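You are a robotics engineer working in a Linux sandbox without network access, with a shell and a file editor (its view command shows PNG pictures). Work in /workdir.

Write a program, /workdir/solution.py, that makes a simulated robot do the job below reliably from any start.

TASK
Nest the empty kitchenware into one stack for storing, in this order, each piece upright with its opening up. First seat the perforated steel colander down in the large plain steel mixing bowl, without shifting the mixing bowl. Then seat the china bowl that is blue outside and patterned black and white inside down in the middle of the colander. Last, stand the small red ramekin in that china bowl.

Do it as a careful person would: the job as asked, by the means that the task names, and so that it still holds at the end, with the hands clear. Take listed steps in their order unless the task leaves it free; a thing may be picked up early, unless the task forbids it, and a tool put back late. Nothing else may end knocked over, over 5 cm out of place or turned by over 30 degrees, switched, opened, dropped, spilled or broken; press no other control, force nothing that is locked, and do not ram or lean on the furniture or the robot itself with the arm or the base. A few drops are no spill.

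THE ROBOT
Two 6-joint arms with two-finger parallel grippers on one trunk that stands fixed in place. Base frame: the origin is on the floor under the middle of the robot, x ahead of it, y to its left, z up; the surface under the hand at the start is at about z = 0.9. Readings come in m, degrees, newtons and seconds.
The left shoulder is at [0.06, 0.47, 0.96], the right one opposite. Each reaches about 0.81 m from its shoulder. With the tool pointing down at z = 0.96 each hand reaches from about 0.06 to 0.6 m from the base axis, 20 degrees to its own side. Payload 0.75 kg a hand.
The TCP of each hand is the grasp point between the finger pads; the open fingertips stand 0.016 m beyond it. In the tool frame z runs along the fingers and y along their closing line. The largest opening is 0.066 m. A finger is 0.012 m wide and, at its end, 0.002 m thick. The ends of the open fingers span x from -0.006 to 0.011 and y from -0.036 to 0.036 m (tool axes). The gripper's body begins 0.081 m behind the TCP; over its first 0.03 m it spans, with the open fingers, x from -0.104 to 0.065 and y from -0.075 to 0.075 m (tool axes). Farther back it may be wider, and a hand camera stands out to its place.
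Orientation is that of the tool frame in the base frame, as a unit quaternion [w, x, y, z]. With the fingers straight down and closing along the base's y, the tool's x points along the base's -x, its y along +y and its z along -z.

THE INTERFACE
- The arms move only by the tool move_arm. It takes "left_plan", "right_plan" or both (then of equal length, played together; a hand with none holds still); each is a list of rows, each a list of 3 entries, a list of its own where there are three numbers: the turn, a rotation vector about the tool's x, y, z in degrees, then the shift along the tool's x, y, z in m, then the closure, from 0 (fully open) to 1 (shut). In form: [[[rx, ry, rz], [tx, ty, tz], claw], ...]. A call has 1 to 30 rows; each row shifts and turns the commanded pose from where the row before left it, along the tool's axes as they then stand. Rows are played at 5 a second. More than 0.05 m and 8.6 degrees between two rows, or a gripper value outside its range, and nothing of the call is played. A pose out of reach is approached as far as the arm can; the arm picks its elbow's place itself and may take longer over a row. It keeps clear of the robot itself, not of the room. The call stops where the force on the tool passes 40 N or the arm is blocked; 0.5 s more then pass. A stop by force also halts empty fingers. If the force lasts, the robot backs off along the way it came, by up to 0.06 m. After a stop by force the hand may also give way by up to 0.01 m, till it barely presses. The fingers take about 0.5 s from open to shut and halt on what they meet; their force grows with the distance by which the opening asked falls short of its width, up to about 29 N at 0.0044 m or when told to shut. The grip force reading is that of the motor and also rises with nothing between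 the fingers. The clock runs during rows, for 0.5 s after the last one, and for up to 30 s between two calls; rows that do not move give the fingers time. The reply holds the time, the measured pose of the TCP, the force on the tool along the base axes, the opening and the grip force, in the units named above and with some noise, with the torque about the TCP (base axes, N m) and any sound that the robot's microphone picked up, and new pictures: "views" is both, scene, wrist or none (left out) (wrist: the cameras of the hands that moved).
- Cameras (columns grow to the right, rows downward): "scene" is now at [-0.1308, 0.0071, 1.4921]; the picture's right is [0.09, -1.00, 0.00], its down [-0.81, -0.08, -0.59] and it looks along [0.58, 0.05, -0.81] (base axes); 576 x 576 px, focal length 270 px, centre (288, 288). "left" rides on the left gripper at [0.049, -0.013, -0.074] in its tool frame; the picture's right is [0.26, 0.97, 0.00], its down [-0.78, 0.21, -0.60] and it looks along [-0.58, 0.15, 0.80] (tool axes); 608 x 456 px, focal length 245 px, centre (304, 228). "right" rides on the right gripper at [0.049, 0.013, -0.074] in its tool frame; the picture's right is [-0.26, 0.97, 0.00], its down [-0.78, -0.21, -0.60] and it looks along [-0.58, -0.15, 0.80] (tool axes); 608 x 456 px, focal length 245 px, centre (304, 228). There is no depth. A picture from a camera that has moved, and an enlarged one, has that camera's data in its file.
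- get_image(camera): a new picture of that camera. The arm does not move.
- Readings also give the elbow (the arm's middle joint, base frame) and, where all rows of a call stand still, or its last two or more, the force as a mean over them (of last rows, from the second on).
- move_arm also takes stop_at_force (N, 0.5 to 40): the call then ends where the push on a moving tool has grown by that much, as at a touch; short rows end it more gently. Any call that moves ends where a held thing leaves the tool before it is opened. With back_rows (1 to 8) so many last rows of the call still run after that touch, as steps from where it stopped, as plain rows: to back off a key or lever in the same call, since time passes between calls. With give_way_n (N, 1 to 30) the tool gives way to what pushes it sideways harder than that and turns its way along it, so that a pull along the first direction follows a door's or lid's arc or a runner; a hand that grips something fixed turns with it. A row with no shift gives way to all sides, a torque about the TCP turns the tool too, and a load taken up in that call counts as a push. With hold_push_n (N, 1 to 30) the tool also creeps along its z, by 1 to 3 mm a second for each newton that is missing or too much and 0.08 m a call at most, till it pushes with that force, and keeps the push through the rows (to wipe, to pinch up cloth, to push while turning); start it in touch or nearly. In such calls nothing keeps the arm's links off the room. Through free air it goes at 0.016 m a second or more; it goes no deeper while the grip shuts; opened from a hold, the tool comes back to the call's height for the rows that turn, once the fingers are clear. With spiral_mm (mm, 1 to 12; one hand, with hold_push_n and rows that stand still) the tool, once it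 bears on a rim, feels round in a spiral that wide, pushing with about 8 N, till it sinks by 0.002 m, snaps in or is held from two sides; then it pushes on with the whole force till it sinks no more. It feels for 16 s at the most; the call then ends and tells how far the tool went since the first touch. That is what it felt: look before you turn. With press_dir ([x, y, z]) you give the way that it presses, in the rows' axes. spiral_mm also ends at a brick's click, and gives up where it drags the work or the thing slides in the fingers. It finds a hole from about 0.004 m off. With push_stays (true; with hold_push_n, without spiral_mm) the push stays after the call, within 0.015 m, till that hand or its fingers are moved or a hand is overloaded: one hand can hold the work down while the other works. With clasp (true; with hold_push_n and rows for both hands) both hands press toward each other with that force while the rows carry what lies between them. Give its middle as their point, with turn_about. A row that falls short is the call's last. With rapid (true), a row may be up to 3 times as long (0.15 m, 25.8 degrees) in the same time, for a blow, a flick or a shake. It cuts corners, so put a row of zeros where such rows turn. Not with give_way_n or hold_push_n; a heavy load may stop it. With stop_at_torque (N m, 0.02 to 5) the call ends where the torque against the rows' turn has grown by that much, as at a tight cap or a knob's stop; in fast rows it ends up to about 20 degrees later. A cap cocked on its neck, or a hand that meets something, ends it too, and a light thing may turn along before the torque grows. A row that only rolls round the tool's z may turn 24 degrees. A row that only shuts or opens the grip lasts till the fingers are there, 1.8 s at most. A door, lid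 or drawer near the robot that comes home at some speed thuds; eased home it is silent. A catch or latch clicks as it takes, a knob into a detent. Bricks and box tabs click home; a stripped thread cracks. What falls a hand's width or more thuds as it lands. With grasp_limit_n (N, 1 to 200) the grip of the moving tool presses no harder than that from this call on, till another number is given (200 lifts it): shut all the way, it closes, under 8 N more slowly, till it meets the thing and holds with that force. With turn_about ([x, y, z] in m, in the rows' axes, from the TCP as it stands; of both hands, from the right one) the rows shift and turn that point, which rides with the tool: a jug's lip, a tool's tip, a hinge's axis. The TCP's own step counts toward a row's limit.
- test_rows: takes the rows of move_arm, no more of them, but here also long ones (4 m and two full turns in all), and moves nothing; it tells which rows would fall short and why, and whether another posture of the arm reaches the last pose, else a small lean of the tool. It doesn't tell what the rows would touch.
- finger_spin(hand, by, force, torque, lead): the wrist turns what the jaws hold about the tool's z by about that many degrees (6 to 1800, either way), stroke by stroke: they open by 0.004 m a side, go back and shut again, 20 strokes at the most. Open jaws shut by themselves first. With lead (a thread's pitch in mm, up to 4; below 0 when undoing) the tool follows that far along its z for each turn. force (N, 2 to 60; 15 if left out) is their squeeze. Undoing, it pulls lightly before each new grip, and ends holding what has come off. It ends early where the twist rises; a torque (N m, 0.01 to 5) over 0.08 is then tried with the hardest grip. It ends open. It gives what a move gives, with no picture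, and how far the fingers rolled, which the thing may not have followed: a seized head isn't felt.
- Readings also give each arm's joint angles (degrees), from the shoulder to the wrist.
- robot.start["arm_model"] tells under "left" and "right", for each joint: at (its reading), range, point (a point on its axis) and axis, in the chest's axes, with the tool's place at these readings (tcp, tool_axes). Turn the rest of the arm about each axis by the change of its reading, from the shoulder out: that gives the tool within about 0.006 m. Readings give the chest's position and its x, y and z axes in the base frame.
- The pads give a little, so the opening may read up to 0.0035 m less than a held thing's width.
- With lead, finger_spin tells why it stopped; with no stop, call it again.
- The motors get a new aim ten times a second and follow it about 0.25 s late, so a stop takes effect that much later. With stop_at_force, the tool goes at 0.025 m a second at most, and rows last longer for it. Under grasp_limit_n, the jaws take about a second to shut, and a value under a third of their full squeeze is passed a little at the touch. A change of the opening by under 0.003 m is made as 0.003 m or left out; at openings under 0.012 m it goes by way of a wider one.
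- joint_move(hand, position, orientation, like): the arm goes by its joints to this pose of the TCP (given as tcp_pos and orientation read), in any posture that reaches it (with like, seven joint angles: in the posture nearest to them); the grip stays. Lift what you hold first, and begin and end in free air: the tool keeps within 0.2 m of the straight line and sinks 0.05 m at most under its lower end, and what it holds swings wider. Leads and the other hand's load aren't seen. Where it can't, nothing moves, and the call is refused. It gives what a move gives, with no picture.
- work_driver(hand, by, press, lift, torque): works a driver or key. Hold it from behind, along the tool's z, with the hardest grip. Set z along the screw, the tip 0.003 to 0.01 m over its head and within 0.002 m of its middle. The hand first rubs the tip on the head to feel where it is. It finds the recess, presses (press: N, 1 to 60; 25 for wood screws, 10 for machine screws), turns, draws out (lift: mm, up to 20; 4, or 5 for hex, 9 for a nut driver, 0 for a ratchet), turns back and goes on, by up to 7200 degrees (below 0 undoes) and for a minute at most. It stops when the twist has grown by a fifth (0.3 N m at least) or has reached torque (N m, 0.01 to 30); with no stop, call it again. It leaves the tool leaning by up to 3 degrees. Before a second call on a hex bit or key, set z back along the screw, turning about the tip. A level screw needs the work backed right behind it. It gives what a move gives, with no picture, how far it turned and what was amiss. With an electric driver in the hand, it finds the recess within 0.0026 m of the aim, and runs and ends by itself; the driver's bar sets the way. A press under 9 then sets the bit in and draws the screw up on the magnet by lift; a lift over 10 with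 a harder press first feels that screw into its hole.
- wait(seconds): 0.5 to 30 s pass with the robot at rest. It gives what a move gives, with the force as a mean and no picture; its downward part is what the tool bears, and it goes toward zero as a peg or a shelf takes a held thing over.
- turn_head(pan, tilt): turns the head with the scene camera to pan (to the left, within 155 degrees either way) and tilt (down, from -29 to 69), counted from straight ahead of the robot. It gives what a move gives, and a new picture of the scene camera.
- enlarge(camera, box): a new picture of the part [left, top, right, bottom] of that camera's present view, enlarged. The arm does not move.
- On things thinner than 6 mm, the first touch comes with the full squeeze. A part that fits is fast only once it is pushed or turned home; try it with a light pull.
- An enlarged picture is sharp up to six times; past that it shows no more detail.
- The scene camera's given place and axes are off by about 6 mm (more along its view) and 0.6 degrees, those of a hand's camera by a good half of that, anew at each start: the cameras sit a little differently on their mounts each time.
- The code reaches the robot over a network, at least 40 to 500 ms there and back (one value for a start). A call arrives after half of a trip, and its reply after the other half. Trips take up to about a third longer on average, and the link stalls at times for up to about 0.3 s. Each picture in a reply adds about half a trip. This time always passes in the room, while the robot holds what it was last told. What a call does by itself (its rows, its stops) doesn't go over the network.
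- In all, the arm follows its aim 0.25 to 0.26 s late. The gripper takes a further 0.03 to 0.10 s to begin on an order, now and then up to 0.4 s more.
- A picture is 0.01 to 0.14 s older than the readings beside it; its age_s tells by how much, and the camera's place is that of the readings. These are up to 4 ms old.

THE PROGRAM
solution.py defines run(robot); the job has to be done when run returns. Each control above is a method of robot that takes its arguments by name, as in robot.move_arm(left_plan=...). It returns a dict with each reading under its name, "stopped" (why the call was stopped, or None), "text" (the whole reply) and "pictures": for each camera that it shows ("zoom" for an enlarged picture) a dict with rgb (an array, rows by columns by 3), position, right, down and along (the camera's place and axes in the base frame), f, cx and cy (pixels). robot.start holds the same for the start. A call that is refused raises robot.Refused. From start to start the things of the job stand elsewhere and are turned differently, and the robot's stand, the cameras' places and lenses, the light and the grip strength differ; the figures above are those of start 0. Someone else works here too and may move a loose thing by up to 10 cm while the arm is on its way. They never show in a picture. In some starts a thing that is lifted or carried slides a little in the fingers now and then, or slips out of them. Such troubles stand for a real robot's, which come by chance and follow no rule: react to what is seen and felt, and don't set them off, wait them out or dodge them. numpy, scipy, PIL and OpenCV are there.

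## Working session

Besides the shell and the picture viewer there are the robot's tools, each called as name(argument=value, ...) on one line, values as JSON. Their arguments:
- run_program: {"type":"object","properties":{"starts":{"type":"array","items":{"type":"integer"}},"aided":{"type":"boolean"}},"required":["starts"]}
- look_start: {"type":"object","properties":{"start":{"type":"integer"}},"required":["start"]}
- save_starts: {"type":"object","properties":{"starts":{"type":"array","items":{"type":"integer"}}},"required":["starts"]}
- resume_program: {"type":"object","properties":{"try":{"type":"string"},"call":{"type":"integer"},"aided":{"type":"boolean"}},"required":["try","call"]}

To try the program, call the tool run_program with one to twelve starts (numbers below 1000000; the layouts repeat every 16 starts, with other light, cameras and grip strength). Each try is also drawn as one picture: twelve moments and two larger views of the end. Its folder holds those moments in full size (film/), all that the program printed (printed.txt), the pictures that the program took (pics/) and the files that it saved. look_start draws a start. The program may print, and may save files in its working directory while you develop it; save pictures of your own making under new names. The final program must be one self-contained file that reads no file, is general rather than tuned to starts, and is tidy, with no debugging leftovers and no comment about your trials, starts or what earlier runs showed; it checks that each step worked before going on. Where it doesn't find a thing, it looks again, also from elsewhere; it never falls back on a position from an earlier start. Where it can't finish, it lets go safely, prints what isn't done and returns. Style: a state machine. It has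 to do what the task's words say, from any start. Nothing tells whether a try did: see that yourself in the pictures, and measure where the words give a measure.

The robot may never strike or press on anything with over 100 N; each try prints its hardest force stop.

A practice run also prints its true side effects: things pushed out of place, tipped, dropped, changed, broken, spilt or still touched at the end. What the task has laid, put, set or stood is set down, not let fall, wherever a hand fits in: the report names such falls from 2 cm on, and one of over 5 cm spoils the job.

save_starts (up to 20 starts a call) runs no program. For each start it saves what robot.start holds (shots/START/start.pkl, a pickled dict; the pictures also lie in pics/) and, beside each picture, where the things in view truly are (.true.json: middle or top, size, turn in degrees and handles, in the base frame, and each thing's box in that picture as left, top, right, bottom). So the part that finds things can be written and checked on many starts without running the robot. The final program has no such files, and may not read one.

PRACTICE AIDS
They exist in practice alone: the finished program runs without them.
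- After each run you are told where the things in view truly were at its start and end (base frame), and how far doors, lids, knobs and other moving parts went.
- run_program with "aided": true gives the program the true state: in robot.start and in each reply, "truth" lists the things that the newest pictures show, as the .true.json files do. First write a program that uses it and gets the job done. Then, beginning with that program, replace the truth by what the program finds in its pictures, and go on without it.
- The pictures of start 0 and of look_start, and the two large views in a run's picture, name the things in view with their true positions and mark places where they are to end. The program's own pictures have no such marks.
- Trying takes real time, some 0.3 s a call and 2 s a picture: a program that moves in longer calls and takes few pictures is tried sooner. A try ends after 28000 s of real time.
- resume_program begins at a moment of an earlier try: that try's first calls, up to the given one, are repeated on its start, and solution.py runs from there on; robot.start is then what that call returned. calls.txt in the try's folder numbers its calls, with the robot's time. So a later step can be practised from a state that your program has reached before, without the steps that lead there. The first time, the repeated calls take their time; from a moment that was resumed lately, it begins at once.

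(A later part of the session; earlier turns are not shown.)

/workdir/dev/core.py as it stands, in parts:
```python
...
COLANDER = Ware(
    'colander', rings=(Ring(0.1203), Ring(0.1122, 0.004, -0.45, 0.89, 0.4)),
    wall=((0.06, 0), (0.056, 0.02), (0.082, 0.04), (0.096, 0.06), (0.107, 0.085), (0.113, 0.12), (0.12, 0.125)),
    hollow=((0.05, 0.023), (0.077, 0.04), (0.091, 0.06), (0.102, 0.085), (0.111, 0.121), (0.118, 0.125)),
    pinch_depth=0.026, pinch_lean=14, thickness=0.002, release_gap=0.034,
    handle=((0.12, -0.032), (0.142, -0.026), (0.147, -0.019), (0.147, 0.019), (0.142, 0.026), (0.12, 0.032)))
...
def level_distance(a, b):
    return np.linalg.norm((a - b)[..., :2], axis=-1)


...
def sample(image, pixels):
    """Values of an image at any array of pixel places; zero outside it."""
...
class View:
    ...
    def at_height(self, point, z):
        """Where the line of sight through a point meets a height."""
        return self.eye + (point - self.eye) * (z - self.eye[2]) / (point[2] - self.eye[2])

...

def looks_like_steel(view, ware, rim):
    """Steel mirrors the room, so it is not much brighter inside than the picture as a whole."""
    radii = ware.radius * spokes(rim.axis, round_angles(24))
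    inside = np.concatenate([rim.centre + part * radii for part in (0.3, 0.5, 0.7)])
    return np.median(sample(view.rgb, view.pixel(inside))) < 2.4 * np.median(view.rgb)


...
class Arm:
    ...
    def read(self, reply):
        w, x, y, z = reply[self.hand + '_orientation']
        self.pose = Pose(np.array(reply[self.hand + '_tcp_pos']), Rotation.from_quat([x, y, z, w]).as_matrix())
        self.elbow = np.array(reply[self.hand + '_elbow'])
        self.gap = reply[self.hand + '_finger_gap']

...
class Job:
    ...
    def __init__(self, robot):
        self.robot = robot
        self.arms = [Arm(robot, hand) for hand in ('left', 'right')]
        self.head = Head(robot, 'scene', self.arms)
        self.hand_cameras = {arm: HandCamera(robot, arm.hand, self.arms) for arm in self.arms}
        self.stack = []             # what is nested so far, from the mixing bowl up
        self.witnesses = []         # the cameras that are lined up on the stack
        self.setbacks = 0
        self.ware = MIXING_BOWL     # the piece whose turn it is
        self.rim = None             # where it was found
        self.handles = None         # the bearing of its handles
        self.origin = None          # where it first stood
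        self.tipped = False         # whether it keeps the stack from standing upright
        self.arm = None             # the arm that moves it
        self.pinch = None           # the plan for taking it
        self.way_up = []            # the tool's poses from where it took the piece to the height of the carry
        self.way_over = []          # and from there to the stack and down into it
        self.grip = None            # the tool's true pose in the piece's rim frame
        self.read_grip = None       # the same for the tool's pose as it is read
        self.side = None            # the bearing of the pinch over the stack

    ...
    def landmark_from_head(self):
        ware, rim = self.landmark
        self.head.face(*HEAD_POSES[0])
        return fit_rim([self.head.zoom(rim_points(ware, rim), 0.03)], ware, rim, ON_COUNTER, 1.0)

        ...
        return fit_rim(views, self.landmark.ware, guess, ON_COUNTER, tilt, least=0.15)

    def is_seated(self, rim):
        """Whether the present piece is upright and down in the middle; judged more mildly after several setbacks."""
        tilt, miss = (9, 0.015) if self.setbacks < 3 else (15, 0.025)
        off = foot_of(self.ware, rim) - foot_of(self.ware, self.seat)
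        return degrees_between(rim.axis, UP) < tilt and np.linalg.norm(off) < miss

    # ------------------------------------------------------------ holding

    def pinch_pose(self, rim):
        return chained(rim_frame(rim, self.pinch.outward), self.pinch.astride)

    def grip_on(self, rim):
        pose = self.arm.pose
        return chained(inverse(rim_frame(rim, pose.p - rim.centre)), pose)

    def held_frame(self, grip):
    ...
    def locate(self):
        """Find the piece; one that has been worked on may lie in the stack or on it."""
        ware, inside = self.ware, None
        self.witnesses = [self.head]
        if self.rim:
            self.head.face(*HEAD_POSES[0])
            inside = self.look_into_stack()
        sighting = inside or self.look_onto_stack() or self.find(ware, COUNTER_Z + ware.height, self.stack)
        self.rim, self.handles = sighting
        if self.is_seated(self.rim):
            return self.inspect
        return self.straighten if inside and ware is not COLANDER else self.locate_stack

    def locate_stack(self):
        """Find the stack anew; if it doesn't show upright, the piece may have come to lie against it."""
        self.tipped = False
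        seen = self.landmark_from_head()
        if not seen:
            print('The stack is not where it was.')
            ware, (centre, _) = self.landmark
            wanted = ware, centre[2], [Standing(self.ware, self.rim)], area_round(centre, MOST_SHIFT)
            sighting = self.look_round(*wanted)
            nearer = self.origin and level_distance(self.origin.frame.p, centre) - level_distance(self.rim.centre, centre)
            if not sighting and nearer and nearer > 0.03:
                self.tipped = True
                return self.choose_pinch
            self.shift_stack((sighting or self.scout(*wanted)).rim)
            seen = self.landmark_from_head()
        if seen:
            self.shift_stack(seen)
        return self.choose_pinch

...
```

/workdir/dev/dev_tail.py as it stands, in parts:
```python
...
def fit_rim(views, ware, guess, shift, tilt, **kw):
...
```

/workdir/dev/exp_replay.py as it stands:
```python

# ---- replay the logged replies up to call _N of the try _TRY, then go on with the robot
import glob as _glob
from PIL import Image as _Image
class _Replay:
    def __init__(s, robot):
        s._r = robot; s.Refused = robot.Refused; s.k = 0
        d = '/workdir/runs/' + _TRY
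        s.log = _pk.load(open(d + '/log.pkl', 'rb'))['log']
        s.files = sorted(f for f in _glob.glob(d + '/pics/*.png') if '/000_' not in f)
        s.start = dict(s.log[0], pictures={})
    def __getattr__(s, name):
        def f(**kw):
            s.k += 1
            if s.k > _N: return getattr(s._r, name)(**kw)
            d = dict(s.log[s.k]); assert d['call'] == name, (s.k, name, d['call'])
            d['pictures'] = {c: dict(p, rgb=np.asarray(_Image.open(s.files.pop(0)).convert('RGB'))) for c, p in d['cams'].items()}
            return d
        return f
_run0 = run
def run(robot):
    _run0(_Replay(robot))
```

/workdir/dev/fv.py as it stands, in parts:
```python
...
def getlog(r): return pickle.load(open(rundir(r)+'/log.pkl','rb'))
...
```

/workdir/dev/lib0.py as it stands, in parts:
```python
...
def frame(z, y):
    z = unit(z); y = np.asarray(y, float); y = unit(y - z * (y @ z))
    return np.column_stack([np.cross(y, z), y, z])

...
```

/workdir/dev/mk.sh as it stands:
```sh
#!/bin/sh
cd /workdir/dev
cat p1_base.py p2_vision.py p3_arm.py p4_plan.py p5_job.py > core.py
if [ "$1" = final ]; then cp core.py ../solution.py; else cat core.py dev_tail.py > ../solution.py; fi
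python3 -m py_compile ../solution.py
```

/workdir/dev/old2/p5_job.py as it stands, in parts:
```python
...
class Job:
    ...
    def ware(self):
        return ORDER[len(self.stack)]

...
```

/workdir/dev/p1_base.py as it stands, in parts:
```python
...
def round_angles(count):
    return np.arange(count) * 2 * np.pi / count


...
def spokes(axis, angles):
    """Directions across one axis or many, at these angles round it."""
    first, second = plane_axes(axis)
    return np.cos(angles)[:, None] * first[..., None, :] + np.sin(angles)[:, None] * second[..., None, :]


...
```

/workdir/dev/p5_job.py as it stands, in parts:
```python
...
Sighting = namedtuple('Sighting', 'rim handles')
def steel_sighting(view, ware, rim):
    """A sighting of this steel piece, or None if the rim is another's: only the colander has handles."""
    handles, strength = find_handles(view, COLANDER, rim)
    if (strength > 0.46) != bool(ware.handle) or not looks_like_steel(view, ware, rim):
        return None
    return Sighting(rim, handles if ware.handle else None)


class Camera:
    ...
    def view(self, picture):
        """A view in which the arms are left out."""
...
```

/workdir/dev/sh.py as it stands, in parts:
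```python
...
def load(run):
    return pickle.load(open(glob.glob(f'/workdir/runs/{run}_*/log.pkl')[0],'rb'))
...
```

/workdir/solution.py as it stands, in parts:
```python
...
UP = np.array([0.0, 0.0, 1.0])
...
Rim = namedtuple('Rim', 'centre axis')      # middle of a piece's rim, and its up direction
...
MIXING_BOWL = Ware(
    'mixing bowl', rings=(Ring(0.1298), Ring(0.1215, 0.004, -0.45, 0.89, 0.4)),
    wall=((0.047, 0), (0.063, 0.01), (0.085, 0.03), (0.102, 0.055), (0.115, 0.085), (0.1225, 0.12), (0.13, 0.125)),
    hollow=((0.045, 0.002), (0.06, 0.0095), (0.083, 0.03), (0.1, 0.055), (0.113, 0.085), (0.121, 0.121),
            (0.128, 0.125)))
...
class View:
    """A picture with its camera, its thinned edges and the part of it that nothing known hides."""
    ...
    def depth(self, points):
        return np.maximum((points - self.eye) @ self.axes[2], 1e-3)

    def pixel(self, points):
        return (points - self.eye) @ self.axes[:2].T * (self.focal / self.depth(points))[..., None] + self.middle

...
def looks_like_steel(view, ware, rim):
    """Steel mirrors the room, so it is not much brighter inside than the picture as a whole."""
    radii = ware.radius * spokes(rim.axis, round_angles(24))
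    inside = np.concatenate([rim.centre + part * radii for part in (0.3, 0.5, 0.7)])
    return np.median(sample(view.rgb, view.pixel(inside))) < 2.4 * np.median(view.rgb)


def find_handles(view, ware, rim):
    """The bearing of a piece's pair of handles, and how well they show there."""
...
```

```bash
cd /workdir/dev && cat > ed.py <<'E'
import glob
def sub(fn, old, new):
    s=open(fn).read(); assert s.count(old)==1,(fn,s.count(old),old); open(fn,'w').write(s.replace(old,new))
def rep(old,new):
    fs=[f for f in sorted(glob.glob('/workdir/dev/p[1-5]_*.py')) if old in open(f).read()]
    assert len(fs)==1,(fs,old); sub(fs[0],old,new)
E
python3 - <<'E'
from ed import *
rep('''        ware, inside = self.ware, None
        self.witnesses = [self.head]
''','''        ware, inside = self.ware, None
        self.witnesses, self.tipped = [self.head], False
''')
rep('''        return self.straighten if inside and ware is not COLANDER else self.locate_stack
''','''        if inside:
            return self.choose_pinch if ware is COLANDER else self.straighten
        return self.locate_stack
''')
rep('''        self.tipped = False
        seen = self.landmark_from_head()
''','''        seen = self.landmark_from_head()
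''')
rep('''            nearer = self.origin and level_distance(self.origin.frame.p, centre) - level_distance(self.rim.centre, centre)
            if not sighting and nearer and nearer > 0.03:
                self.tipped = True
                return self.choose_pinch
''','''            self.tipped = not sighting and self.has_come_nearer(centre)
            if self.tipped:
                return self.choose_pinch
''')
rep('''    # ------------------------------------------------------------ holding
''','''    def has_come_nearer(self, place):
        """Whether the present piece is nearer to a place than when it was first taken."""
        first = self.origin.frame.p if self.origin else self.rim.centre
        return level_distance(self.rim.centre, place) < level_distance(first, place) - 0.03

    # ------------------------------------------------------------ holding
''')
E
cat > exp_auto.py <<'E'

# ---- find the try and call that this run resumes
def _which(robot):
    import glob
    for d in _CANDS:
        for f in sorted(glob.glob('/workdir/runs/' + d + '/log.pkl')):
            for k, e in enumerate(_pk.load(open(f, 'rb'))['log']):
                if abs(e['clock'] - robot.start['clock']) < .06 and np.allclose(e['left_tcp_pos'], robot.start['left_tcp_pos'], atol=3e-4) and np.allclose(e['right_tcp_pos'], robot.start['right_tcp_pos'], atol=3e-4):
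                    return f.split('/')[-2], k
    raise SystemExit('no match')
_run1 = run
def run(robot):
    global _TRY, _N
    _TRY, _N = _which(robot); print('replaying', _TRY, _N)
    _run1(robot)
E
./mk.sh final && awk 'length>120{print FILENAME": "FNR}' ../solution.py
(cat core.py dev_tail.py; echo "_WINDOW=(0.145,0.195); _EARLY=0; _GIVEUP=4; _CANDS=['029_start*']"; cat exp_rim.py exp_replay.py exp_auto.py) > ../solution.py; python3 -m py_compile ../solution.py; for s in 4 5 6 7 8 9; do awk '/^LOST/{f=1} f&&/== locate/{print p; exit} {p=$1}' ../runs/029_start$s/dev.txt; done
```

```text
#26
#26
#27
#27
#27
#26
```

resume_program(try="029_start5", call=26, aided=true)

```text
start 5: the program crashed; ended at 48 s after 0 calls; force stops 0; side effects: mixing bowl tipped; mixing bowl was pushed out of place; picture: runs/030_start5/film.png
truly, at the start (base frame, m): colander middle [0.41, 0.28, 0.962], turned -90.0 degrees; steel mixing bowl middle [0.4, 0.0, 0.962], turned -90.0 degrees; serving bowl middle [0.326, -0.28, 0.937], turned -119.0 degrees; ramekin middle [0.603, -0.296, 0.923], turned 146.0 degrees; pork rind middle [0.555, -0.475, 0.946], turned -72.0 degrees; pork rind middle [0.581, -0.476, 0.957], turned -104.0 degrees; hot plate knob middle [0.57, 0.487, 0.942], turned to -90.0 degrees (shut -90.0, open 90.0); pork rind middle [0.581, -0.485, 0.939], turned -68.0 degrees; pork rind middle [0.586, -0.43, 0.934], turned -150.0 degrees; pork rind middle [0.587, -0.517, 0.931], turned -36.0 degrees; pork rind middle [0.6, -0.529, 0.95], turned -49.0 degrees; pork rind middle [0.604, -0.441, 0.945], turned -147.0 degrees; pork rind middle [0.608, -0.417, 0.948], turned -142.0 degrees; pork rind middle [0.604, -0.464, 0.933],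 turned -166.0 degrees; pork rind middle [0.621, -0.493, 0.958], turned 22.0 degrees; pork rind middle [0.614, -0.508, 0.941], turned -25.0 degrees
truly, at the end (base frame, m): colander middle [0.405, 0.147, 1.008], turned -93.0 degrees; steel mixing bowl middle [0.397, 0.065, 0.983], turned -106.0 degrees; serving bowl middle [0.326, -0.28, 0.937], turned -119.0 degrees; ramekin middle [0.603, -0.296, 0.923], turned 146.0 degrees; pork rind middle [0.555, -0.475, 0.946], turned -72.0 degrees; hot plate knob middle [0.57, 0.487, 0.942], turned to -90.0 degrees (shut -90.0, open 90.0); pork rind middle [0.581, -0.476, 0.957], turned -104.0 degrees; pork rind middle [0.581, -0.485, 0.939], turned -68.0 degrees; pork rind middle [0.586, -0.43, 0.934], turned -150.0 degrees; pork rind middle [0.587, -0.517, 0.931], turned -36.0 degrees; pork rind middle [0.6, -0.529, 0.95], turned -49.0 degrees; pork rind middle [0.604, -0.441, 0.945], turned -147.0 degrees; pork rind middle [0.608, -0.417, 0.948], turned -142.0 degrees; pork rind middle [0.604, -0.464, 0.933], turned -166.0 degrees; pork rind middle [0.621, -0.493, 0.958], turned 22.0 degrees; pork rind middle [0.614, -0.508, 0.941], turned -25.0 degrees
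truly, parts that move: hot plate knob turns from -90 (shut) to 90 (open) degrees: -90 at the start, -90 to -90 on the way, -90 at the end; left table drawer slides from 0 (shut) to 340 (open) mm: 0 at the start, 0 to 0 on the way, 0 at the end; middle table drawer slides from 0 (shut) to 340 (open) mm: 0 at the start, 0 to 0 on the way, 0 at the end
Traceback (most recent call last):
  File "solution.py", line 1562, in run
    _TRY, _N = _which(robot); print('replaying', _TRY, _N)
               ~~~~~~^^^^^^^
  File "solution.py", line 1556, in _which
    if abs(e['clock'] - robot.start['clock']) < .06 and np.allclose(e['left_tcp_pos'], robot.start['left_tcp_pos'], atol=3e-4) and np.allclose(e['right_tcp_pos'], robot.start['right_tcp_pos'], atol=3e-4):
           ~^^^^^^^^^
KeyError: 'clock'
```

```bash
cd /workdir/dev && sed -i "s/if abs(e\['clock'\] - robot.start/if 'right_tcp_pos' in e and 'left_tcp_pos' in e and abs(e.get('clock', -9) - robot.start/" exp_auto.py && cat > mkr.sh <<'E'
#!/bin/sh
cd /workdir/dev
cat p1_base.py p2_vision.py p3_arm.py p4_plan.py p5_job.py > core.py
(cat core.py dev_tail.py; echo "_WINDOW=(0.145,0.195); _EARLY=0; _GIVEUP=4; _CANDS=['$1']"; cat exp_rim.py; [ -n "$1" ] && cat exp_replay.py exp_auto.py) > ../solution.py
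python3 -m py_compile ../solution.py
E
chmod +x mkr.sh; ./mkr.sh '029_start*'
```

```text
(no output)
```

resume_program(try="029_start5", call=26, aided=true)

```text
start 5: the program ran to its end; ended at 266 s after 167 calls; force stops 1, the hardest at 40 N; side effects: mixing bowl tipped; mixing bowl was pushed out of place; picture: runs/031_start5/film.png
truly, at the start (base frame, m): colander middle [0.41, 0.28, 0.962], turned -90.0 degrees; steel mixing bowl middle [0.4, 0.0, 0.962], turned -90.0 degrees; serving bowl middle [0.326, -0.28, 0.937], turned -119.0 degrees; ramekin middle [0.603, -0.296, 0.923], turned 146.0 degrees; pork rind middle [0.555, -0.475, 0.946], turned -72.0 degrees; pork rind middle [0.581, -0.476, 0.957], turned -104.0 degrees; hot plate knob middle [0.57, 0.487, 0.942], turned to -90.0 degrees (shut -90.0, open 90.0); pork rind middle [0.581, -0.485, 0.939], turned -68.0 degrees; pork rind middle [0.586, -0.43, 0.934], turned -150.0 degrees; pork rind middle [0.587, -0.517, 0.931], turned -36.0 degrees; pork rind middle [0.6, -0.529, 0.95], turned -49.0 degrees; pork rind middle [0.604, -0.441, 0.945], turned -147.0 degrees; pork rind middle [0.608, -0.417, 0.948], turned -142.0 degrees; pork rind middle [0.604, -0.464, 0.933], turned -166.0 degrees; pork rind middle [0.621, -0.493, 0.958], turned 22.0 degrees; pork rind middle [0.614, -0.508, 0.941], turned -25.0 degrees
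truly, at the end (base frame, m): colander middle [0.405, 0.147, 1.008], turned -93.0 degrees; steel mixing bowl middle [0.397, 0.065, 0.983], turned -106.0 degrees; serving bowl middle [0.326, -0.28, 0.937], turned -119.0 degrees; ramekin middle [0.603, -0.296, 0.923], turned 146.0 degrees; pork rind middle [0.555, -0.475, 0.946], turned -72.0 degrees; pork rind middle [0.581, -0.476, 0.957], turned -104.0 degrees; hot plate knob middle [0.57, 0.487, 0.942], turned to -90.0 degrees (shut -90.0, open 90.0); pork rind middle [0.581, -0.485, 0.939], turned -68.0 degrees; pork rind middle [0.586, -0.43, 0.934], turned -150.0 degrees; pork rind middle [0.587, -0.517, 0.931], turned -36.0 degrees; pork rind middle [0.6, -0.529, 0.95], turned -49.0 degrees; pork rind middle [0.604, -0.441, 0.945], turned -147.0 degrees; pork rind middle [0.608, -0.417, 0.948], turned -142.0 degrees; pork rind middle [0.604, -0.464, 0.933], turned -166.0 degrees; pork rind middle [0.621, -0.493, 0.958], turned 22.0 degrees; pork rind middle [0.614, -0.508, 0.941], turned -25.0 degrees
truly, parts that move: hot plate knob turns from -90 (shut) to 90 (open) degrees: -90 at the start, -90 to -90 on the way, -90 at the end; left table drawer slides from 0 (shut) to 340 (open) mm: 0 at the start, 0 to 0 on the way, 0 at the end; blender pulse button slides from 0 (shut) to 3 (open) mm: -0 at the start, -0 to -0 on the way, -0 at the end; blender speed dial turns from -60 (shut) to 60 (open) degrees: -60 at the start, -60 to -60 on the way, -60 at the end; right table drawer slides from 0 (shut) to 340 (open) mm: 0 at the start, 0 to 0 on the way, 0 at the end
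replaying 029_start5 26
LOST 0.158 began 0.179 stopped 0.008 bowl was [392.5  -0.8] ('mix', [0.397, 0.065, 0.983], 47) ('col', [0.405, 0.147, 1.008], 6)
colander: lost on purpose
The stack is not where it was.
colander: a move ended early: stopped in row 6 (left hand): the force on the tool passed its limit at 40 N (the readings are from after the stop); the commanded pose is now the measured one
colander: no hand reaches it
colander: the colander is not to be seen
colander: the colander is not to be seen
Not done: nesting the colander, the china bowl, the ramekin.
```

```bash
cd /workdir && awk '/^LOST/{f=1} f' runs/031_start5/dev.txt | grep -v "err=\[ *-\?[0-9]\{3\}" | cut -c1-200 | head -70
```

```text
LOST 0.158 began 0.179 stopped 0.008 bowl was [392.5  -0.8] ('mix', [0.397, 0.065, 0.983], 47) ('col', [0.405, 0.147, 1.008], 6)
colander: lost on purpose
== recover colander t=34.9
   #22 l t=37.3 p=[ 331.3   92.4 1166.8] lag=[ 0.5  0.1 -0.7] F=18 gap=22.1 over=-17 
   #23 l t=39.1 p=[ 327.3   97.8 1185.6] lag=[-0.8  1.9  2.7] F=30 gap=22.1 over=-10 
   #24 l t=41.1 p=[ 327.    97.5 1185.6] lag=[-1.1  1.6  2.7] F=3 gap=33.9 over=-10 
   #25 l t=44.3 p=[ 302.6  471.  1159.2] lag=[ 2.7  1.  -0.8] F=15 gap=33.9 over=-43 
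   #26 r t=47.5 p=[ 296.7 -469.8 1164.1] lag=[-3.2  0.2  4.1] F=7 gap=65.9 over=-43 
== locate colander t=47.5
   #28 fit col s s=0.08 FAIL move=[4.5 4.3 8.2] axis=[-5.7  1. ] err=[  -1.8 -144.6  -27.5] true=[ 405.  147. 1008.] tilt 6
   #28 fit col s s=0.23 FAIL move=[-13.4  42.8  47.6] axis=[ 12.2 -30.2] err=[-39.2 -71.9  22.7] true=[ 405.  147. 1008.] tilt 6
   #30 fit mix s s=0.05 FAIL move=[ 0.4 -6.5 -0.2] axis=[0.2 0.3] err=[ -4.4 -72.5 -20.7] true=[397.  65. 983.] tilt 47
   #31 fit col s s=0.59 move=[-7.2 -2.8  1.1] axis=[-5.5  0.7] err=[-3.7 -1.3 -4.1] true=[ 405.  147. 1008.] tilt 6
      find_handles 88 0.28
   #33 fit col s s=0.37 FAIL move=[21.1 53.5  2. ] axis=[-9.9 -0.1] err=[-10.6  -4.1  -2.6] true=[ 405.  147. 1008.] tilt 6
   #38 fit col s s=0.55 move=[-10.5   4.   15. ] axis=[1.6 0.9] err=[ 47.8  10.9 -30.5] true=[ 405.  147. 1008.] tilt 6
      find_handles 96 0.33
   #42 fit col s s=0.55 move=[-18.4   1.5  17.6] axis=[1.4 0.8] err=[ 50.1  13.6 -27.8] true=[ 405.  147. 1008.] tilt 6
      find_handles 96 0.22
   #44 fit col s s=0.60 move=[-11.9   0.4  15.8] axis=[1.4 1.5] err=[ 41.5   6.7 -29.7] true=[ 405.  147. 1008.] tilt 6
      find_handles 94 0.36
   #46 r t=72.5 p=[ 315.3 -382.  1301.4] lag=[-4.3 -2.1  1.6] F=23 gap=65.9 over=-24 
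      find_handles 106 0.34
   #50 r t=77.2 p=[ 405.9 -182.3 1243.3] lag=[-1.6 -4.  -0.6] F=25 gap=65.9 over=-20 
      find_handles 0 0.33
      find_handles 2 0.40
   #55 r t=82.5 p=[ 208.9 -229.3 1305.6] lag=[ 3.7  5.4 -6.8] F=13 gap=65.9 over=-21 
      find_handles 54 0.32
   #60 r t=88.4 p=[ 297.2 -470.9 1164.2] lag=[-2.7 -0.9  4.2] F=9 gap=65.9 over=-43 
   #61 l t=90.6 p=[ 316.3  385.1 1300.8] lag=[-3.3  5.2  1. ] F=23 gap=33.9 over=-24 
      find_handles 110 0.50
   #64 l t=94.6 p=[ 301.1  473.  1159.4] lag=[ 1.2  3.  -0.6] F=16 gap=33.9 over=-43 
== locate_stack colander t=94.6
   #66 fit mix s s=0.05 FAIL move=[-1.6 -4.3 -0.3] axis=[0.1 0.1] err=[ -6.3 -70.2 -20.8] true=[397.  65. 983.] tilt 47
The stack is not where it was.
   #68 fit mix s s=0.64 move=[-15.   -0.9   5.8] axis=[-5.5  0.8] err=[ 46.5  92.5 -14.4] true=[397.  65. 983.] tilt 47
      find_handles 18 0.30
   #70 fit mix s s=0.63 move=[-6.3 -1.8  5.2] axis=[-5.6  0.7] err=[ 47.2  92.8 -15. ] true=[397.  65. 983.] tilt 47
      plan_pinch left -170 [r 113 d 22 [44. -0.]] gap 0.046 cost 50.8
== sight_stack colander t=100.4
   #71 r t=105.6 p=[ 294.   -81.  1242.4] lag=[-1.1 -1.9 -1.5] F=27 gap=65.9 over=-18 
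   #72 fit mix r s=0.54 move=[ 9.5 23.7 29.3] axis=[-4.7  6.8] err=[ 55.7 109.9   9.5] true=[397.  65. 983.] tilt 47
   #73 fit mix r s=0.60 move=[ 7.2 11.2 25.1] axis=[-6.7  2.3] err=[ 55.7 102.2   5.1] true=[397.  65. 983.] tilt 47
== approach colander t=105.6
   #74 l t=112.0 p=[ 692.   582.7 1079.3] lag=[-1.3  2.6 14.1] F=21 gap=45.1 over=-27 
== close_in colander t=112.0
   #76 l t=115.2 p=[ 748.9  580.8 1062.4] lag=[-5.   1.1 45.7] F=26 gap=45.6 over=6 
   #77 l t=117.0 p=[ 754.9  578.9 1064.3] lag=[-7.4 -2.4 75. ] F=35 gap=45.3 over=6 stopped in row 6 (left hand): the force on the tool passed its limit at 40 N (the readings are from after the stop);
colander: a move ended early: stopped in row 6 (left hand): the force on the tool passed its limit at 40 N (the readings are from after the stop); the commanded pose is now the measured one
== recover colander t=117.0
   #78 l t=119.4 p=[ 726.   576.4 1073.7] lag=[  2.1  -0.8 -21.8] F=10 gap=46.1 over=-0 
   #79 l t=121.0 p=[ 724.7  576.7 1092. ] lag=[  1.9  -0.3 -16.6] F=32 gap=46.1 over=-17 
   #80 l t=125.8 p=[ 299.5  470.5 1162.5] lag=[-0.4  0.5  2.5] F=15 gap=46.1 over=-35 
   #81 r t=129.2 p=[ 297.5 -471.7 1161.3] lag=[-2.4 -1.7  1.3] F=7 gap=65.9 over=-43 
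== locate colander t=129.2
   #83 fit col s s=0.47 move=[-8.  -5.6 16.7] axis=[-1.   0.4] err=[ 26.3   5.4 -19.2] true=[ 405.  147. 1008.] tilt 6
      find_handles 26 0.20
   #85 fit mix s s=0.65 move=[-0.1  0.   5.3] axis=[-5.5  0.7] err=[ 47.1  92.8 -14.9] true=[397.  65. 983.] tilt 47
   #95 r t=146.4 p=[ 314.8 -384.7 1300.5] lag=[-4.8 -4.8  0.7] F=12 gap=65.9 over=-24 
      find_handles 106 0.33
   #99 r t=151.0 p=[ 401.5 -184.3 1247.1] lag=[-6.  -6.   3.2] F=25 gap=65.9 over=-20 
      find_handles 0 0.34
   #103 r t=155.6 p=[ 205.1 -232.9 1309.8] lag=[-0.1  1.8 -2.6] F=13 gap=65.9 over=-21 
      find_handles 68 0.46
   #106 r t=160.5 p=[ 292.9 -473.  1165.7] lag=[-7.  -3.   5.7] F=9 gap=65.9 over=-43 
== locate_stack colander t=160.5
   #108 fit mix s s=0.63 move=[-0.  -0.1  5.2] axis=[-5.5  0.7] err=[ 47.2  92.7 -15. ] true=[397.  65. 983.] tilt 47
colander: no hand reaches it
== recover colander t=162.1
== locate colander t=162.1
```

```bash
cd /workdir/dev && cp solution_v2.py ../solution.py && cat > t51.py <<'E'
from fv import *
import os, re
data=[]
for d in sorted(glob.glob('/workdir/runs/0*_start*')):
    m=re.match(r'.*/(\d+)_start(\d+)',d); run=int(m[1])
    if run<17 or not os.path.exists(d+'/log.pkl'): continue
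    r=f'{run}_{m[2]}'
    try: log=getlog(r)
    except Exception: continue
    txt=open(d+'/dev.txt').read()
    if 'RESUME' in txt: continue
    off=0
    if run==31: off=26
    files=sorted(f for f in glob.glob(d+'/pics/*.png') if '/000_' not in f)
    npics=sum(len(x['cams']) for x in log['log'][off+1:])
    if npics!=len(files): continue
    truth={}
    tr=[]
    for e in log['log']:
        truth=dict(truth,**{t['name']:t for t in e.get('truth') or []}); tr.append(truth)
    for f in log['fits']:
        if f['ware'] not in('colander','mixing bowl') or not f['ok'] or not f['kw'].get('strict') or f['n']<=off: continue
        if f['state'] not in('survey','locate','locate_stack','sight_stack','inspect'): continue
        n=f['views'][0]['n']; e=log['log'][n]
        if 'zoom' not in e['cams'] or 'colander' not in tr[n]: continue
        if f['state'] in('sight_stack',) and f['views'][0]['cam']!='scene': continue
        k=sum(len(x['cams']) for x in log['log'][off+1:n])
        pic=dict(e['cams']['zoom']); pic['rgb']=np.asarray(Image.open(files[k]).convert('RGB'))
        v=View(pic); dd=f['views'][0]; v.axes=dd['axes']; v.eye=dd['eye']
        v.free=np.unpackbits(dd['free'])[:v.free.size].reshape(v.free.shape).astype(np.float32)
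        rim=Rim(*f['rim'])
        def near(name):
            t=tr[n].get(name)
            return t and np.linalg.norm(v.pixel(np.array(t['centre'])+.06*UP)-v.pixel(rim.centre))*v.depth(rim.centre)/v.focal<.05
        china=tr[n].get('serving bowl'); filled=china and level_distance(np.array(china['centre']),rim.centre)<.08
        if filled: continue
        lab='col' if near('colander') else 'mix' if near('steel mixing bowl') else 'false'
        data.append(dict(r=r,n=n,lab=lab,ware=f['ware'],cam=dd['cam'],file=files[k],pic={k:x for k,x in pic.items() if k!='rgb'},eye=v.eye,axes=v.axes,free=dd['free'],rim=tuple(rim),h=find_handles(v,COLANDER,rim)[1],steel=looks_like_steel(v,COLANDER,rim),state=f['state']))
pickle.dump(data,open('/tmp/steel.pkl','wb'))
import collections
print(collections.Counter((d['lab'],d['cam'][0]) for d in data))
E
time python3 t51.py
```

```text
Counter({('col', 's'): 139, ('mix', 's'): 91, ('false', 'r'): 47, ('false', 'l'): 30, ('false', 's'): 28})
real	0m24.052s
user	0m22.664s
sys	0m1.432s
```

```bash
cd /workdir/dev && sed -i "/if f\['state'\] in('sight_stack',) and/d" t51.py && sed -i "s/<.05$/<.07/" t51.py && python3 t51.py && cat > t52.py <<'E'
from fv import *
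D=pickle.load(open('/tmp/steel.pkl','rb'))
def load(d):
    v=View(dict(d['pic'],rgb=np.asarray(Image.open(d['file']).convert('RGB')))); v.eye=d['eye']; v.axes=d['axes']
    v.free=np.unpackbits(d['free'])[:v.free.size].reshape(v.free.shape).astype(np.float32); return v
def spots(v,rim,hole=.0013,thr=.02,cell=.012):
    scale=v.focal/v.depth(rim.centre); s=hole*scale
    g=cv2.GaussianBlur(np.log(v.rgb.mean(-1)+14),(0,0),s)
    xx,yy,xy=(cv2.Sobel(g,cv2.CV_32F,a,b,scale=s*s/4) for a,b in((2,0),(0,2),(1,1)))
    blob=np.abs(xx+yy)/2-np.hypot((xx-yy)/2,xy)
    k=int(cell*scale)|1
    blob=cv2.dilate(blob,np.ones((k,k)))
    rad=COLANDER.radius*spokes(rim.axis,round_angles(24))
    px=v.pixel(np.concatenate([rim.centre+p*rad for p in(.15,.3,.45,.6,.75)]))
    return sample(blob,px)[sample(v.free,px)>.5]
if __name__=='__main__':
  for hole in(.0009,.0013,.0018):
    R=[(d,spots(load(d),Rim(*d['rim']),hole)) for d in D]
    for q in (50,75):
      print('hole',hole,'q',q)
      for lab in('col','mix','false'):
        for cam in('s','h'):
            x=np.array([np.percentile(s,q) if len(s) else 0 for d,s in R if d['lab']==lab and (d['cam']=='scene')==(cam=='s')])
            if len(x): print('   ',lab,cam,len(x),(np.percentile(x,[0,2,10,50,90,98,100])*1000).round(1))
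E
python3 t52.py
```

```text
Counter({('col', 's'): 139, ('mix', 's'): 91, ('mix', 'r'): 68, ('col', 'l'): 47, ('false', 'r'): 46, ('false', 'l'): 30, ('false', 's'): 28, ('col', 'r'): 5})
hole 0.0009 q 50
    col s 139 [ 61.   68.7  88.9 132.3 363.6 416.6 427.1]
    col h 52 [ 20.7  28.9  99.8 201.  307.7 340.4 346.5]
    mix s 91 [ 5.6  5.8  6.4 10.8 19.6 22.  24.6]
    mix h 68 [ 4.7  5.   5.9 10.7 17.1 18.2 23.9]
    false s 28 [ 4.4  4.4  4.5 12.3 31.1 44.3 46.2]
    false h 76 [ 7.   8.6 19.5 27.1 49.3 84.9 95.1]
hole 0.0009 q 75
    col s 139 [124.9 135.3 155.6 239.8 434.9 483.7 510.7]
    col h 52 [114.5 116.4 121.  229.9 346.9 379.5 390.2]
    mix s 91 [ 8.8  9.1  9.8 15.8 27.2 29.7 33. ]
    mix h 68 [ 6.9  6.9  7.8 13.5 20.6 23.5 31.3]
    false s 28 [ 5.4  5.4  5.5 15.1 60.2 73.7 79.6]
    false h 76 [  8.3  10.1  33.3  47.6  86.7 109.9 120.4]
hole 0.0013 q 50
    col s 139 [ 58.2  64.   81.5 119.1 319.9 358.6 391. ]
    col h 52 [ 26.   33.7  95.  169.  259.5 285.5 290.7]
    mix s 91 [ 5.4  5.5  6.1  9.6 17.1 18.6 19.4]
    mix h 68 [ 4.5  4.7  5.5  9.2 14.5 16.7 22.6]
    false s 28 [ 3.8  3.8  3.9 10.6 28.7 42.4 44.4]
    false h 76 [  7.3   8.3  19.9  28.3  51.1  91.7 103.4]
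hole 0.0013 q 75
    col s 139 [115.  120.3 151.8 211.7 383.4 425.9 462.7]
    col h 52 [105.9 107.2 116.4 192.3 293.6 313.3 327.4]
    mix s 91 [ 8.4  8.7  9.4 14.3 23.8 25.3 29.8]
    mix h 68 [ 6.6  6.7  7.4 11.9 18.7 21.6 29.5]
    false s 28 [ 4.6  4.7  4.9 12.6 50.  80.3 87.2]
    false h 76 [  9.3   9.9  35.3  50.8  87.3 118.3 130.4]
hole 0.0018 q 50
    col s 139 [ 44.8  48.8  58.3  83.1 222.3 249.2 270.6]
    col h 52 [ 24.4  29.   71.8 116.9 180.3 189.5 201. ]
    mix s 91 [ 5.1  5.3  5.9  8.5 13.5 14.9 15.1]
    mix h 68 [ 4.5  4.6  5.   7.7 11.3 13.3 18. ]
    false s 28 [ 3.2  3.2  3.3  8.1 30.3 40.9 47.8]
    false h 76 [  6.8   7.4  19.3  28.2  54.7  94.2 104.4]
hole 0.0018 q 75
    col s 139 [ 80.4  85.3 102.6 150.2 263.1 295.5 322.2]
    col h 52 [ 80.7  82.6  89.5 133.8 201.9 208.5 226.7]
    mix s 91 [ 8.   8.5  9.4 13.3 20.6 22.  23.7]
    mix h 68 [ 6.5  6.8  7.3 10.6 15.2 16.8 22.8]
    false s 28 [  4.1   4.1   4.2  10.   56.7  83.8 101.6]
    false h 76 [  7.9   8.6  36.8  52.4  94.7 116.5 144.9]
```

```bash
cd /workdir/dev && cat > t53.py <<'E'
from t52 import *
R=[]
for d in D:
    v=load(d); rim=Rim(*d['rim'])
    a,b=(spots(v,rim,h) for h in(.0009,.003))
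    if not len(a): continue
    R.append((d,np.percentile(a,75),np.percentile(b,75)))
print('false with spots>.05')
for d,a,b in R:
    if d['lab']=='false' and a>.05 and d['steel']: print(d['r'],d['n'],d['cam'],d['ware'][:3],round(a,3),round(b,3),'h',round(d['h'],2),d['rim'][0].round(2))
print('weak colanders')
for d,a,b in R:
    if d['lab']=='col' and (a<.135 or (d['h']<.5 and d['ware']=='colander') or not d['steel']): print(d['r'],d['n'],d['cam'],d['ware'][:3],d['state'],round(a,3),round(b,3),'h',round(d['h'],2),d['steel'])
for lab in('col','mix','false'):
    print(lab,np.percentile([a/b for d,a,b in R if d['lab']==lab],[0,5,50,95,100]).round(2),np.percentile([a-b for d,a,b in R if d['lab']==lab],[0,5,50,95,100]).round(3))
print('false that pass as mix',[(d['r'],d['n'],d['cam'],round(a,3),d['rim'][0].round(2).tolist()) for d,a,b in R if d['lab']=='false' and a<.05 and d['steel'] and d['ware']=='mixing bowl'])
E
python3 t53.py
```

```text
false with spots>.05
22_200 26 scene col 0.053 0.063 h 0.24 [ 0.66 -0.65  1.02]
22_200 40 right col 0.055 0.079 h 0.41 [0.71 0.27 1.06]
22_200 42 right col 0.07 0.086 h 0.35 [0.82 0.31 1.02]
22_200 60 left col 0.114 0.112 h 0.33 [ 0.53 -0.5   1.04]
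22_200 78 right col 0.055 0.05 h 0.3 [ 0.73 -0.6   1.03]
22_200 81 right col 0.053 0.073 h 0.43 [0.71 0.27 1.06]
22_200 83 right col 0.065 0.086 h 0.35 [0.82 0.31 1.03]
22_200 105 scene col 0.059 0.069 h 0.28 [ 0.67 -0.65  1.01]
22_200 145 scene col 0.054 0.063 h 0.24 [ 0.66 -0.65  1.02]
22_200 156 right col 0.051 0.048 h 0.33 [ 0.73 -0.59  1.04]
22_200 160 right col 0.06 0.083 h 0.36 [0.82 0.31 1.02]
22_200 161 right col 0.075 0.079 h 0.47 [0.71 0.26 1.06]
22_200 179 left col 0.093 0.063 h 0.46 [ 0.86 -0.74  1.01]
22_200 184 scene col 0.063 0.071 h 0.24 [ 0.67 -0.65  1.01]
22_200 196 right col 0.054 0.052 h 0.33 [ 0.73 -0.59  1.04]
22_200 200 right col 0.073 0.077 h 0.25 [0.89 0.28 1.02]
22_200 201 right col 0.083 0.098 h 0.42 [0.71 0.27 1.06]
22_200 220 left col 0.106 0.114 h 0.25 [ 0.53 -0.5   1.04]
22_200 239 right col 0.079 0.076 h 0.47 [0.71 0.26 1.06]
22_200 241 right col 0.068 0.073 h 0.35 [0.82 0.31 1.02]
22_200 259 left col 0.1 0.066 h 0.49 [ 0.79 -0.64  1.04]
28_9 60 right col 0.098 0.127 h 0.24 [ 0.75 -0.59  1.02]
28_9 65 right col 0.058 0.058 h 0.46 [0.78 0.36 1.04]
28_9 79 right col 0.056 0.086 h 0.3 [ 0.75 -0.6   1.02]
28_9 83 right col 0.07 0.05 h 0.46 [0.78 0.35 1.04]
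29_5 48 right col 0.08 0.088 h 0.3 [0.82 0.33 1.01]
29_5 68 left col 0.12 0.151 h 0.22 [ 0.52 -0.35  1.02]
29_7 33 scene col 0.069 0.078 h 0.26 [0.63 0.64 1.03]
29_9 53 right mix 0.057 0.038 h 0.42 [0.77 0.35 1.03]
31_5 53 right col 0.075 0.107 h 0.33 [0.78 0.3  1.03]
31_5 54 right col 0.059 0.096 h 0.4 [0.7  0.24 1.04]
31_5 59 right col 0.05 0.052 h 0.33 [0.83 0.15 1.04]
31_5 101 right col 0.09 0.109 h 0.34 [0.78 0.3  1.03]
31_5 128 right col 0.095 0.12 h 0.32 [0.78 0.3  1.03]
31_5 171 right col 0.078 0.106 h 0.37 [0.81 0.27 1.03]
weak colanders
22_205 46 left col sight_stack 0.116 0.038 h 0.72 True
22_205 61 left col sight_stack 0.119 0.037 h 0.71 True
22_205 84 left col sight_stack 0.122 0.04 h 0.72 True
22_205 104 left col sight_stack 0.117 0.038 h 0.72 True
22_211 50 left col sight_stack 0.114 0.04 h 0.77 True
22_211 69 left col sight_stack 0.118 0.041 h 0.62 True
28_4 5 scene col locate 0.125 0.042 h 0.8 True
28_9 48 scene col locate 0.295 0.093 h 0.35 True
28_9 68 scene col locate 0.313 0.092 h 0.35 True
29_2 5 scene col locate 0.13 0.046 h 0.73 True
29_4 5 scene col locate 0.125 0.042 h 0.8 True
29_5 37 scene col locate 0.138 0.068 h 0.19 True
29_5 40 scene col locate 0.194 0.057 h 0.35 True
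29_5 53 right col locate 0.121 0.05 h 0.33 True
29_6 36 scene col locate 0.263 0.097 h 0.29 True
29_8 40 right mix sight_stack 0.128 0.054 h 0.36 True
31_5 31 scene col locate 0.258 0.07 h 0.28 True
31_5 38 scene col locate 0.195 0.059 h 0.33 True
31_5 42 scene col locate 0.186 0.071 h 0.22 True
31_5 44 scene col locate 0.181 0.06 h 0.36 True
31_5 57 right col locate 0.177 0.06 h 0.32 True
31_5 83 scene col locate 0.234 0.074 h 0.2 True
31_5 110 scene col locate 0.24 0.08 h 0.26 True
31_5 153 scene col locate 0.241 0.07 h 0.25 True
col [2.04 2.85 3.94 4.76 5.27] [0.07  0.083 0.17  0.344 0.387]
mix [0.57 0.73 1.18 1.7  1.93] [-0.012 -0.004  0.002  0.01   0.015]
false [0.48 0.61 0.88 1.64 2.22] [-0.05  -0.031 -0.007  0.01   0.034]
false that pass as mix []
```

```bash
cd /workdir/dev && cat > t54.py <<'E'
from t52 import *
import json, os, re
seen=set(); R=[]
for d in sorted(glob.glob('/workdir/runs/0*_start*'),reverse=True):
    m=re.match(r'.*/(\d+)_start(\d+)',d); st=int(m[2])
    if st in seen: continue
    zs=sorted(glob.glob(d+'/pics/00[1-9]_zoom.png'))
    if len(zs)<3: continue
    seen.add(st)
    for z in zs:
        j=json.load(open(z[:-4]+'.json'))
        j={**j, 'position':j.get('position')}
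        try: v=View(dict(j,rgb=np.asarray(Image.open(z).convert('RGB'))))
        except Exception as e: print(j.keys()); raise
        ray=np.r_[(np.array(v.free.shape[::-1])/2-v.middle)/v.focal,1]@v.axes
        g=Rim(v.at_height(v.eye+ray,1.025),UP)
        best=None
        for w in(COLANDER,MIXING_BOWL):
            f=fit_rim([v],w,g,.02,2.,strict=True,tries=60)
            if f and abs(f.centre[2]-1.025)<.022: best=f; break
        if not best: continue
        a,b=(np.percentile(spots(v,best,h),75) for h in(.0009,.003))
        R.append((st,os.path.basename(z),a,b,find_handles(v,COLANDER,best)[1],np.median(v.rgb)))
print(len(seen),'starts',len(R))
col=[r for r in R if r[4]>.46]; mix=[r for r in R if r[4]<=.46]
f=lambda r:(r[0],r[1][:3],*[round(float(x),3) for x in r[2:]])
print('col lowest',*[f(r) for r in sorted(col,key=lambda r:r[2]-r[3])[:6]],sep='\n')
print('mix highest',*[f(r) for r in sorted(mix,key=lambda r:-r[2])[:8]],sep='\n')
E
time python3 t54.py; sed -e 's/if filled: continue/if not filled: continue/' -e "s/ or not f\['kw'\].get('strict')//" -e 's#/tmp/steel.pkl#/tmp/filled.pkl#' -e "s/'locate','locate_stack','sight_stack','inspect'/'sight_stack'/" t51.py > t51b.py; python3 t51b.py; python3 - <<'E'
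from t52 import *
D=pickle.load(open('/tmp/filled.pkl','rb'))
for cam in 's','h':
    X=np.array([[np.percentile(spots(load(d),Rim(*d['rim']),h),75) for h in(.0009,.003)]+[d['h'],d['steel']] for d in D if d['lab']=='col' and (d['cam']=='scene')==(cam=='s')])
    print(cam,len(X),'diff',np.percentile(X[:,0]-X[:,1],[0,10,50,90,100]).round(3),'handles',np.percentile(X[:,2],[0,10,50,100]).round(2),'steel',X[:,3].mean())
E
grep -l "stack is not where" ../runs/0*/printed.txt
```

```text
99 starts 392
col lowest
(20, '005', 0.121, 0.041, 0.761, 49.0)
(4, '005', 0.125, 0.042, 0.796, 38.0)
(2, '005', 0.13, 0.046, 0.738, 45.0)
(34, '005', 0.136, 0.044, 0.693, 44.0)
(100, '005', 0.136, 0.044, 0.777, 51.0)
(1006, '005', 0.14, 0.047, 0.684, 43.0)
mix highest
(201, '004', 0.035, 0.019, 0.163, 39.0)
(201, '003', 0.033, 0.018, 0.165, 40.0)
(201, '008', 0.033, 0.018, 0.159, 40.0)
(212, '007', 0.03, 0.017, 0.154, 50.0)
(212, '002', 0.029, 0.019, 0.176, 50.0)
(4, '003', 0.029, 0.016, 0.157, 45.0)
(223, '003', 0.029, 0.019, 0.096, 48.0)
(12, '003', 0.028, 0.019, 0.152, 52.0)
Counter({('col', 's'): 44, ('col', 'l'): 44})
s 44 diff [-0.013 -0.009 -0.006 -0.001  0.004] handles [0.72 0.75 0.8  0.88] steel 1.0
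h 44 diff [-0.015 -0.008 -0.005 -0.     0.003] handles [0.38 0.43 0.72 0.83] steel 1.0
../runs/027_start1013/printed.txt
../runs/028_start9/printed.txt
../runs/029_start11/printed.txt
../runs/029_start7/printed.txt
../runs/029_start8/printed.txt
../runs/029_start9/printed.txt
../runs/031_start5/printed.txt
real	1m20.114s
user	1m17.542s
sys	0m2.656s
```

```bash
cd /workdir/dev && python3 - <<'E'
from ed import *
rep('''def looks_like_steel(view, ware, rim):
    """Steel mirrors the room, so it is not much brighter inside than the picture as a whole."""
    radii = ware.radius * spokes(rim.axis, round_angles(24))
    inside = np.concatenate([rim.centre + part * radii for part in (0.3, 0.5, 0.7)])
    return np.median(sample(view.rgb, view.pixel(inside))) < 2.4 * np.median(view.rgb)
''','''def inner_pixels(view, ware, rim):
    """Places in a view all over a piece's opening."""
    radii = ware.radius * spokes(rim.axis, round_angles(24))
    return view.pixel(np.concatenate([rim.centre + part * radii for part in (0.15, 0.3, 0.45, 0.6, 0.75)]))


def looks_like_steel(view, ware, rim):
    """Steel mirrors the room, so it is not much brighter inside than the picture as a whole."""
    return np.median(sample(view.rgb, inner_pixels(view, ware, rim))) < 2.4 * np.median(view.rgb)


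def speckle(view, ware, rim, size):
    """How strongly round spots of this size (m) stand out inside a piece."""
    scale = float(view.focal / view.depth(rim.centre))
    image = cv2.GaussianBlur(np.log(view.rgb.mean(-1) + 14), (0, 0), size * scale)
    xx, yy, xy = (cv2.Sobel(image, cv2.CV_32F, *orders) for orders in ((2, 0), (0, 2), (1, 1)))
    spots = (np.abs(xx + yy) / 2 - np.hypot((xx - yy) / 2, xy)) * (size * scale) ** 2 / 4
    width, pixels = int(0.012 * scale) | 1, inner_pixels(view, ware, rim)
    strongest = sample(cv2.dilate(spots, np.ones((width, width))), pixels)
    return np.percentile(np.r_[0, strongest[sample(view.free, pixels) > 0.5]], 75)
''')
rep('''    """A sighting of this steel piece, or None if the rim is another's: only the colander has handles."""
    handles, strength = find_handles(view, COLANDER, rim)
    if (strength > 0.46) != bool(ware.handle) or not looks_like_steel(view, ware, rim):
        return None
    return Sighting(rim, handles if ware.handle else None)
''','''    """A sighting of this steel piece, or None if the rim is another's.

    The mixing bowl is plain inside; the colander shows its fine holes, or else both its handles.
    """
    if not looks_like_steel(view, ware, rim):
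        return None
    fine, coarse = (speckle(view, ware, rim, size) for size in (0.0009, 0.003))
    if ware is MIXING_BOWL:
        return Sighting(rim, None) if fine < 0.06 else None
    handles, strength = find_handles(view, ware, rim)
    return Sighting(rim, handles) if fine - coarse > 0.045 or strength > 0.6 else None
''')
E
cat p1_base.py p2_vision.py p3_arm.py p4_plan.py p5_job.py > core.py
python3 - <<'E'
from t52 import *
import collections
c=collections.Counter()
for d in D+pickle.load(open('/tmp/filled.pkl','rb')):
    v=load(d); rim=Rim(*d['rim'])
    c[d['lab'],d['cam']=='scene',bool(steel_sighting(v,COLANDER,rim)),bool(steel_sighting(v,MIXING_BOWL,rim))]+=1
    if d['lab']=='false' and steel_sighting(v,MIXING_BOWL,rim): print(d['r'],d['n'],d['cam'],d['ware'],rim.centre.round(2),end='; ')
print()
for k in sorted(c): print('label, head, as colander, as mix',k,c[k])
E
sed -i "s/^_wrap('looks_like_steel'.*/&\n_wrap('speckle', lambda r, *a: f'{r:.3f}')/" dev_tail.py; ./mkr.sh '029_start*'
```

```text
22_200 26 scene colander [ 0.66 -0.65  1.02]; 22_200 27 scene colander [0.87 0.55 1.  ]; 22_200 33 scene colander [0.88 0.56 1.  ]; 22_200 52 left colander [ 0.66 -0.17  1.03]; 22_200 61 left colander [ 0.68 -0.74  1.03]; 22_200 67 scene colander [0.87 0.56 1.  ]; 22_200 73 scene colander [0.88 0.56 1.  ]; 22_200 78 right colander [ 0.73 -0.6   1.03]; 22_200 105 scene colander [ 0.67 -0.65  1.01]; 22_200 107 scene colander [0.87 0.56 1.  ]; 22_200 112 scene colander [0.88 0.56 1.  ]; 22_200 117 right colander [ 0.73 -0.59  1.04]; 22_200 120 right colander [0.71 0.14 1.04]; 22_200 127 scene colander [0.87 0.55 1.  ]; 22_200 132 scene colander [0.88 0.56 1.  ]; 22_200 140 right colander [0.72 0.14 1.03]; 22_200 145 scene colander [ 0.66 -0.65  1.02]; 22_200 151 scene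 colander [0.88 0.56 1.  ]; 22_200 156 right colander [ 0.73 -0.59  1.04]; 22_200 184 scene colander [ 0.67 -0.65  1.01]; 22_200 185 scene colander [0.87 0.56 1.  ]; 22_200 191 scene colander [0.87 0.56 1.  ]; 22_200 196 right colander [ 0.73 -0.59  1.04]; 22_200 199 right colander [0.72 0.14 1.03]; 22_200 219 left colander [ 0.66 -0.71  1.04]; 22_200 226 scene colander [0.87 0.55 1.  ]; 22_200 232 scene colander [0.87 0.55 1.  ]; 22_200 250 left colander [ 0.66 -0.18  1.03]; 22_200 258 left colander [ 0.67 -0.73  1.04]; 28_9 65 right colander [0.78 0.36 1.04]; 28_9 79 right colander [ 0.75 -0.6   1.02]; 29_5 39 scene colander [0.85 0.61 1.  ]; 29_5 44 right colander [ 0.72 -0.66  1.03]; 29_5 54 right colander [0.83 0.15 1.04]; 29_5 69 left colander [ 0.74 -0.44  1.01]; 29_6 31 scene colander [ 0.64 -0.67  1.03]; 29_6 33 scene colander [0.86 0.51 1.  ]; 29_6 38 scene colander [0.86 0.5  1.  ]; 29_6 56 left colander [0.8  0.65 1.03]; 29_9 53 right mixing bowl [0.77 0.35 1.03]; 31_5 48 right colander [ 0.71 -0.65  1.03]; 31_5 59 right colander [0.83 0.15 1.04]; 31_5 63 left colander [0.77 0.55 1.02]; 31_5 97 right colander [ 0.72 -0.66  1.02]; 31_5 105 right colander [0.83 0.14 1.05]; 31_5 124 right colander [ 0.71 -0.66  1.03]; 31_5 133 right colander [0.83 0.15 1.04]; 31_5 147 left colander [ 0.48 -0.48  1.03]; 31_5 150 left colander [ 0.77 -0.49  0.99]; 31_5 167 right colander [ 0.71 -0.66  1.03]; 31_5 175 right colander [0.83 0.15 1.04]; 31_5 181 left colander [0.78 0.58 1.02]; 31_5 192 left colander [ 0.77 -0.48  0.99]; 
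label, head, as colander, as mix ('col', False, False, True) 6
label, head, as colander, as mix ('col', False, True, False) 52
label, head, as colander, as mix ('col', False, True, True) 38
label, head, as colander, as mix ('col', True, True, False) 139
label, head, as colander, as mix ('col', True, True, True) 44
label, head, as colander, as mix ('false', False, False, False) 44
label, head, as colander, as mix ('false', False, False, True) 32
label, head, as colander, as mix ('false', True, False, False) 7
label, head, as colander, as mix ('false', True, False, True) 21
label, head, as colander, as mix ('mix', False, False, True) 68
label, head, as colander, as mix ('mix', True, False, True) 91
```

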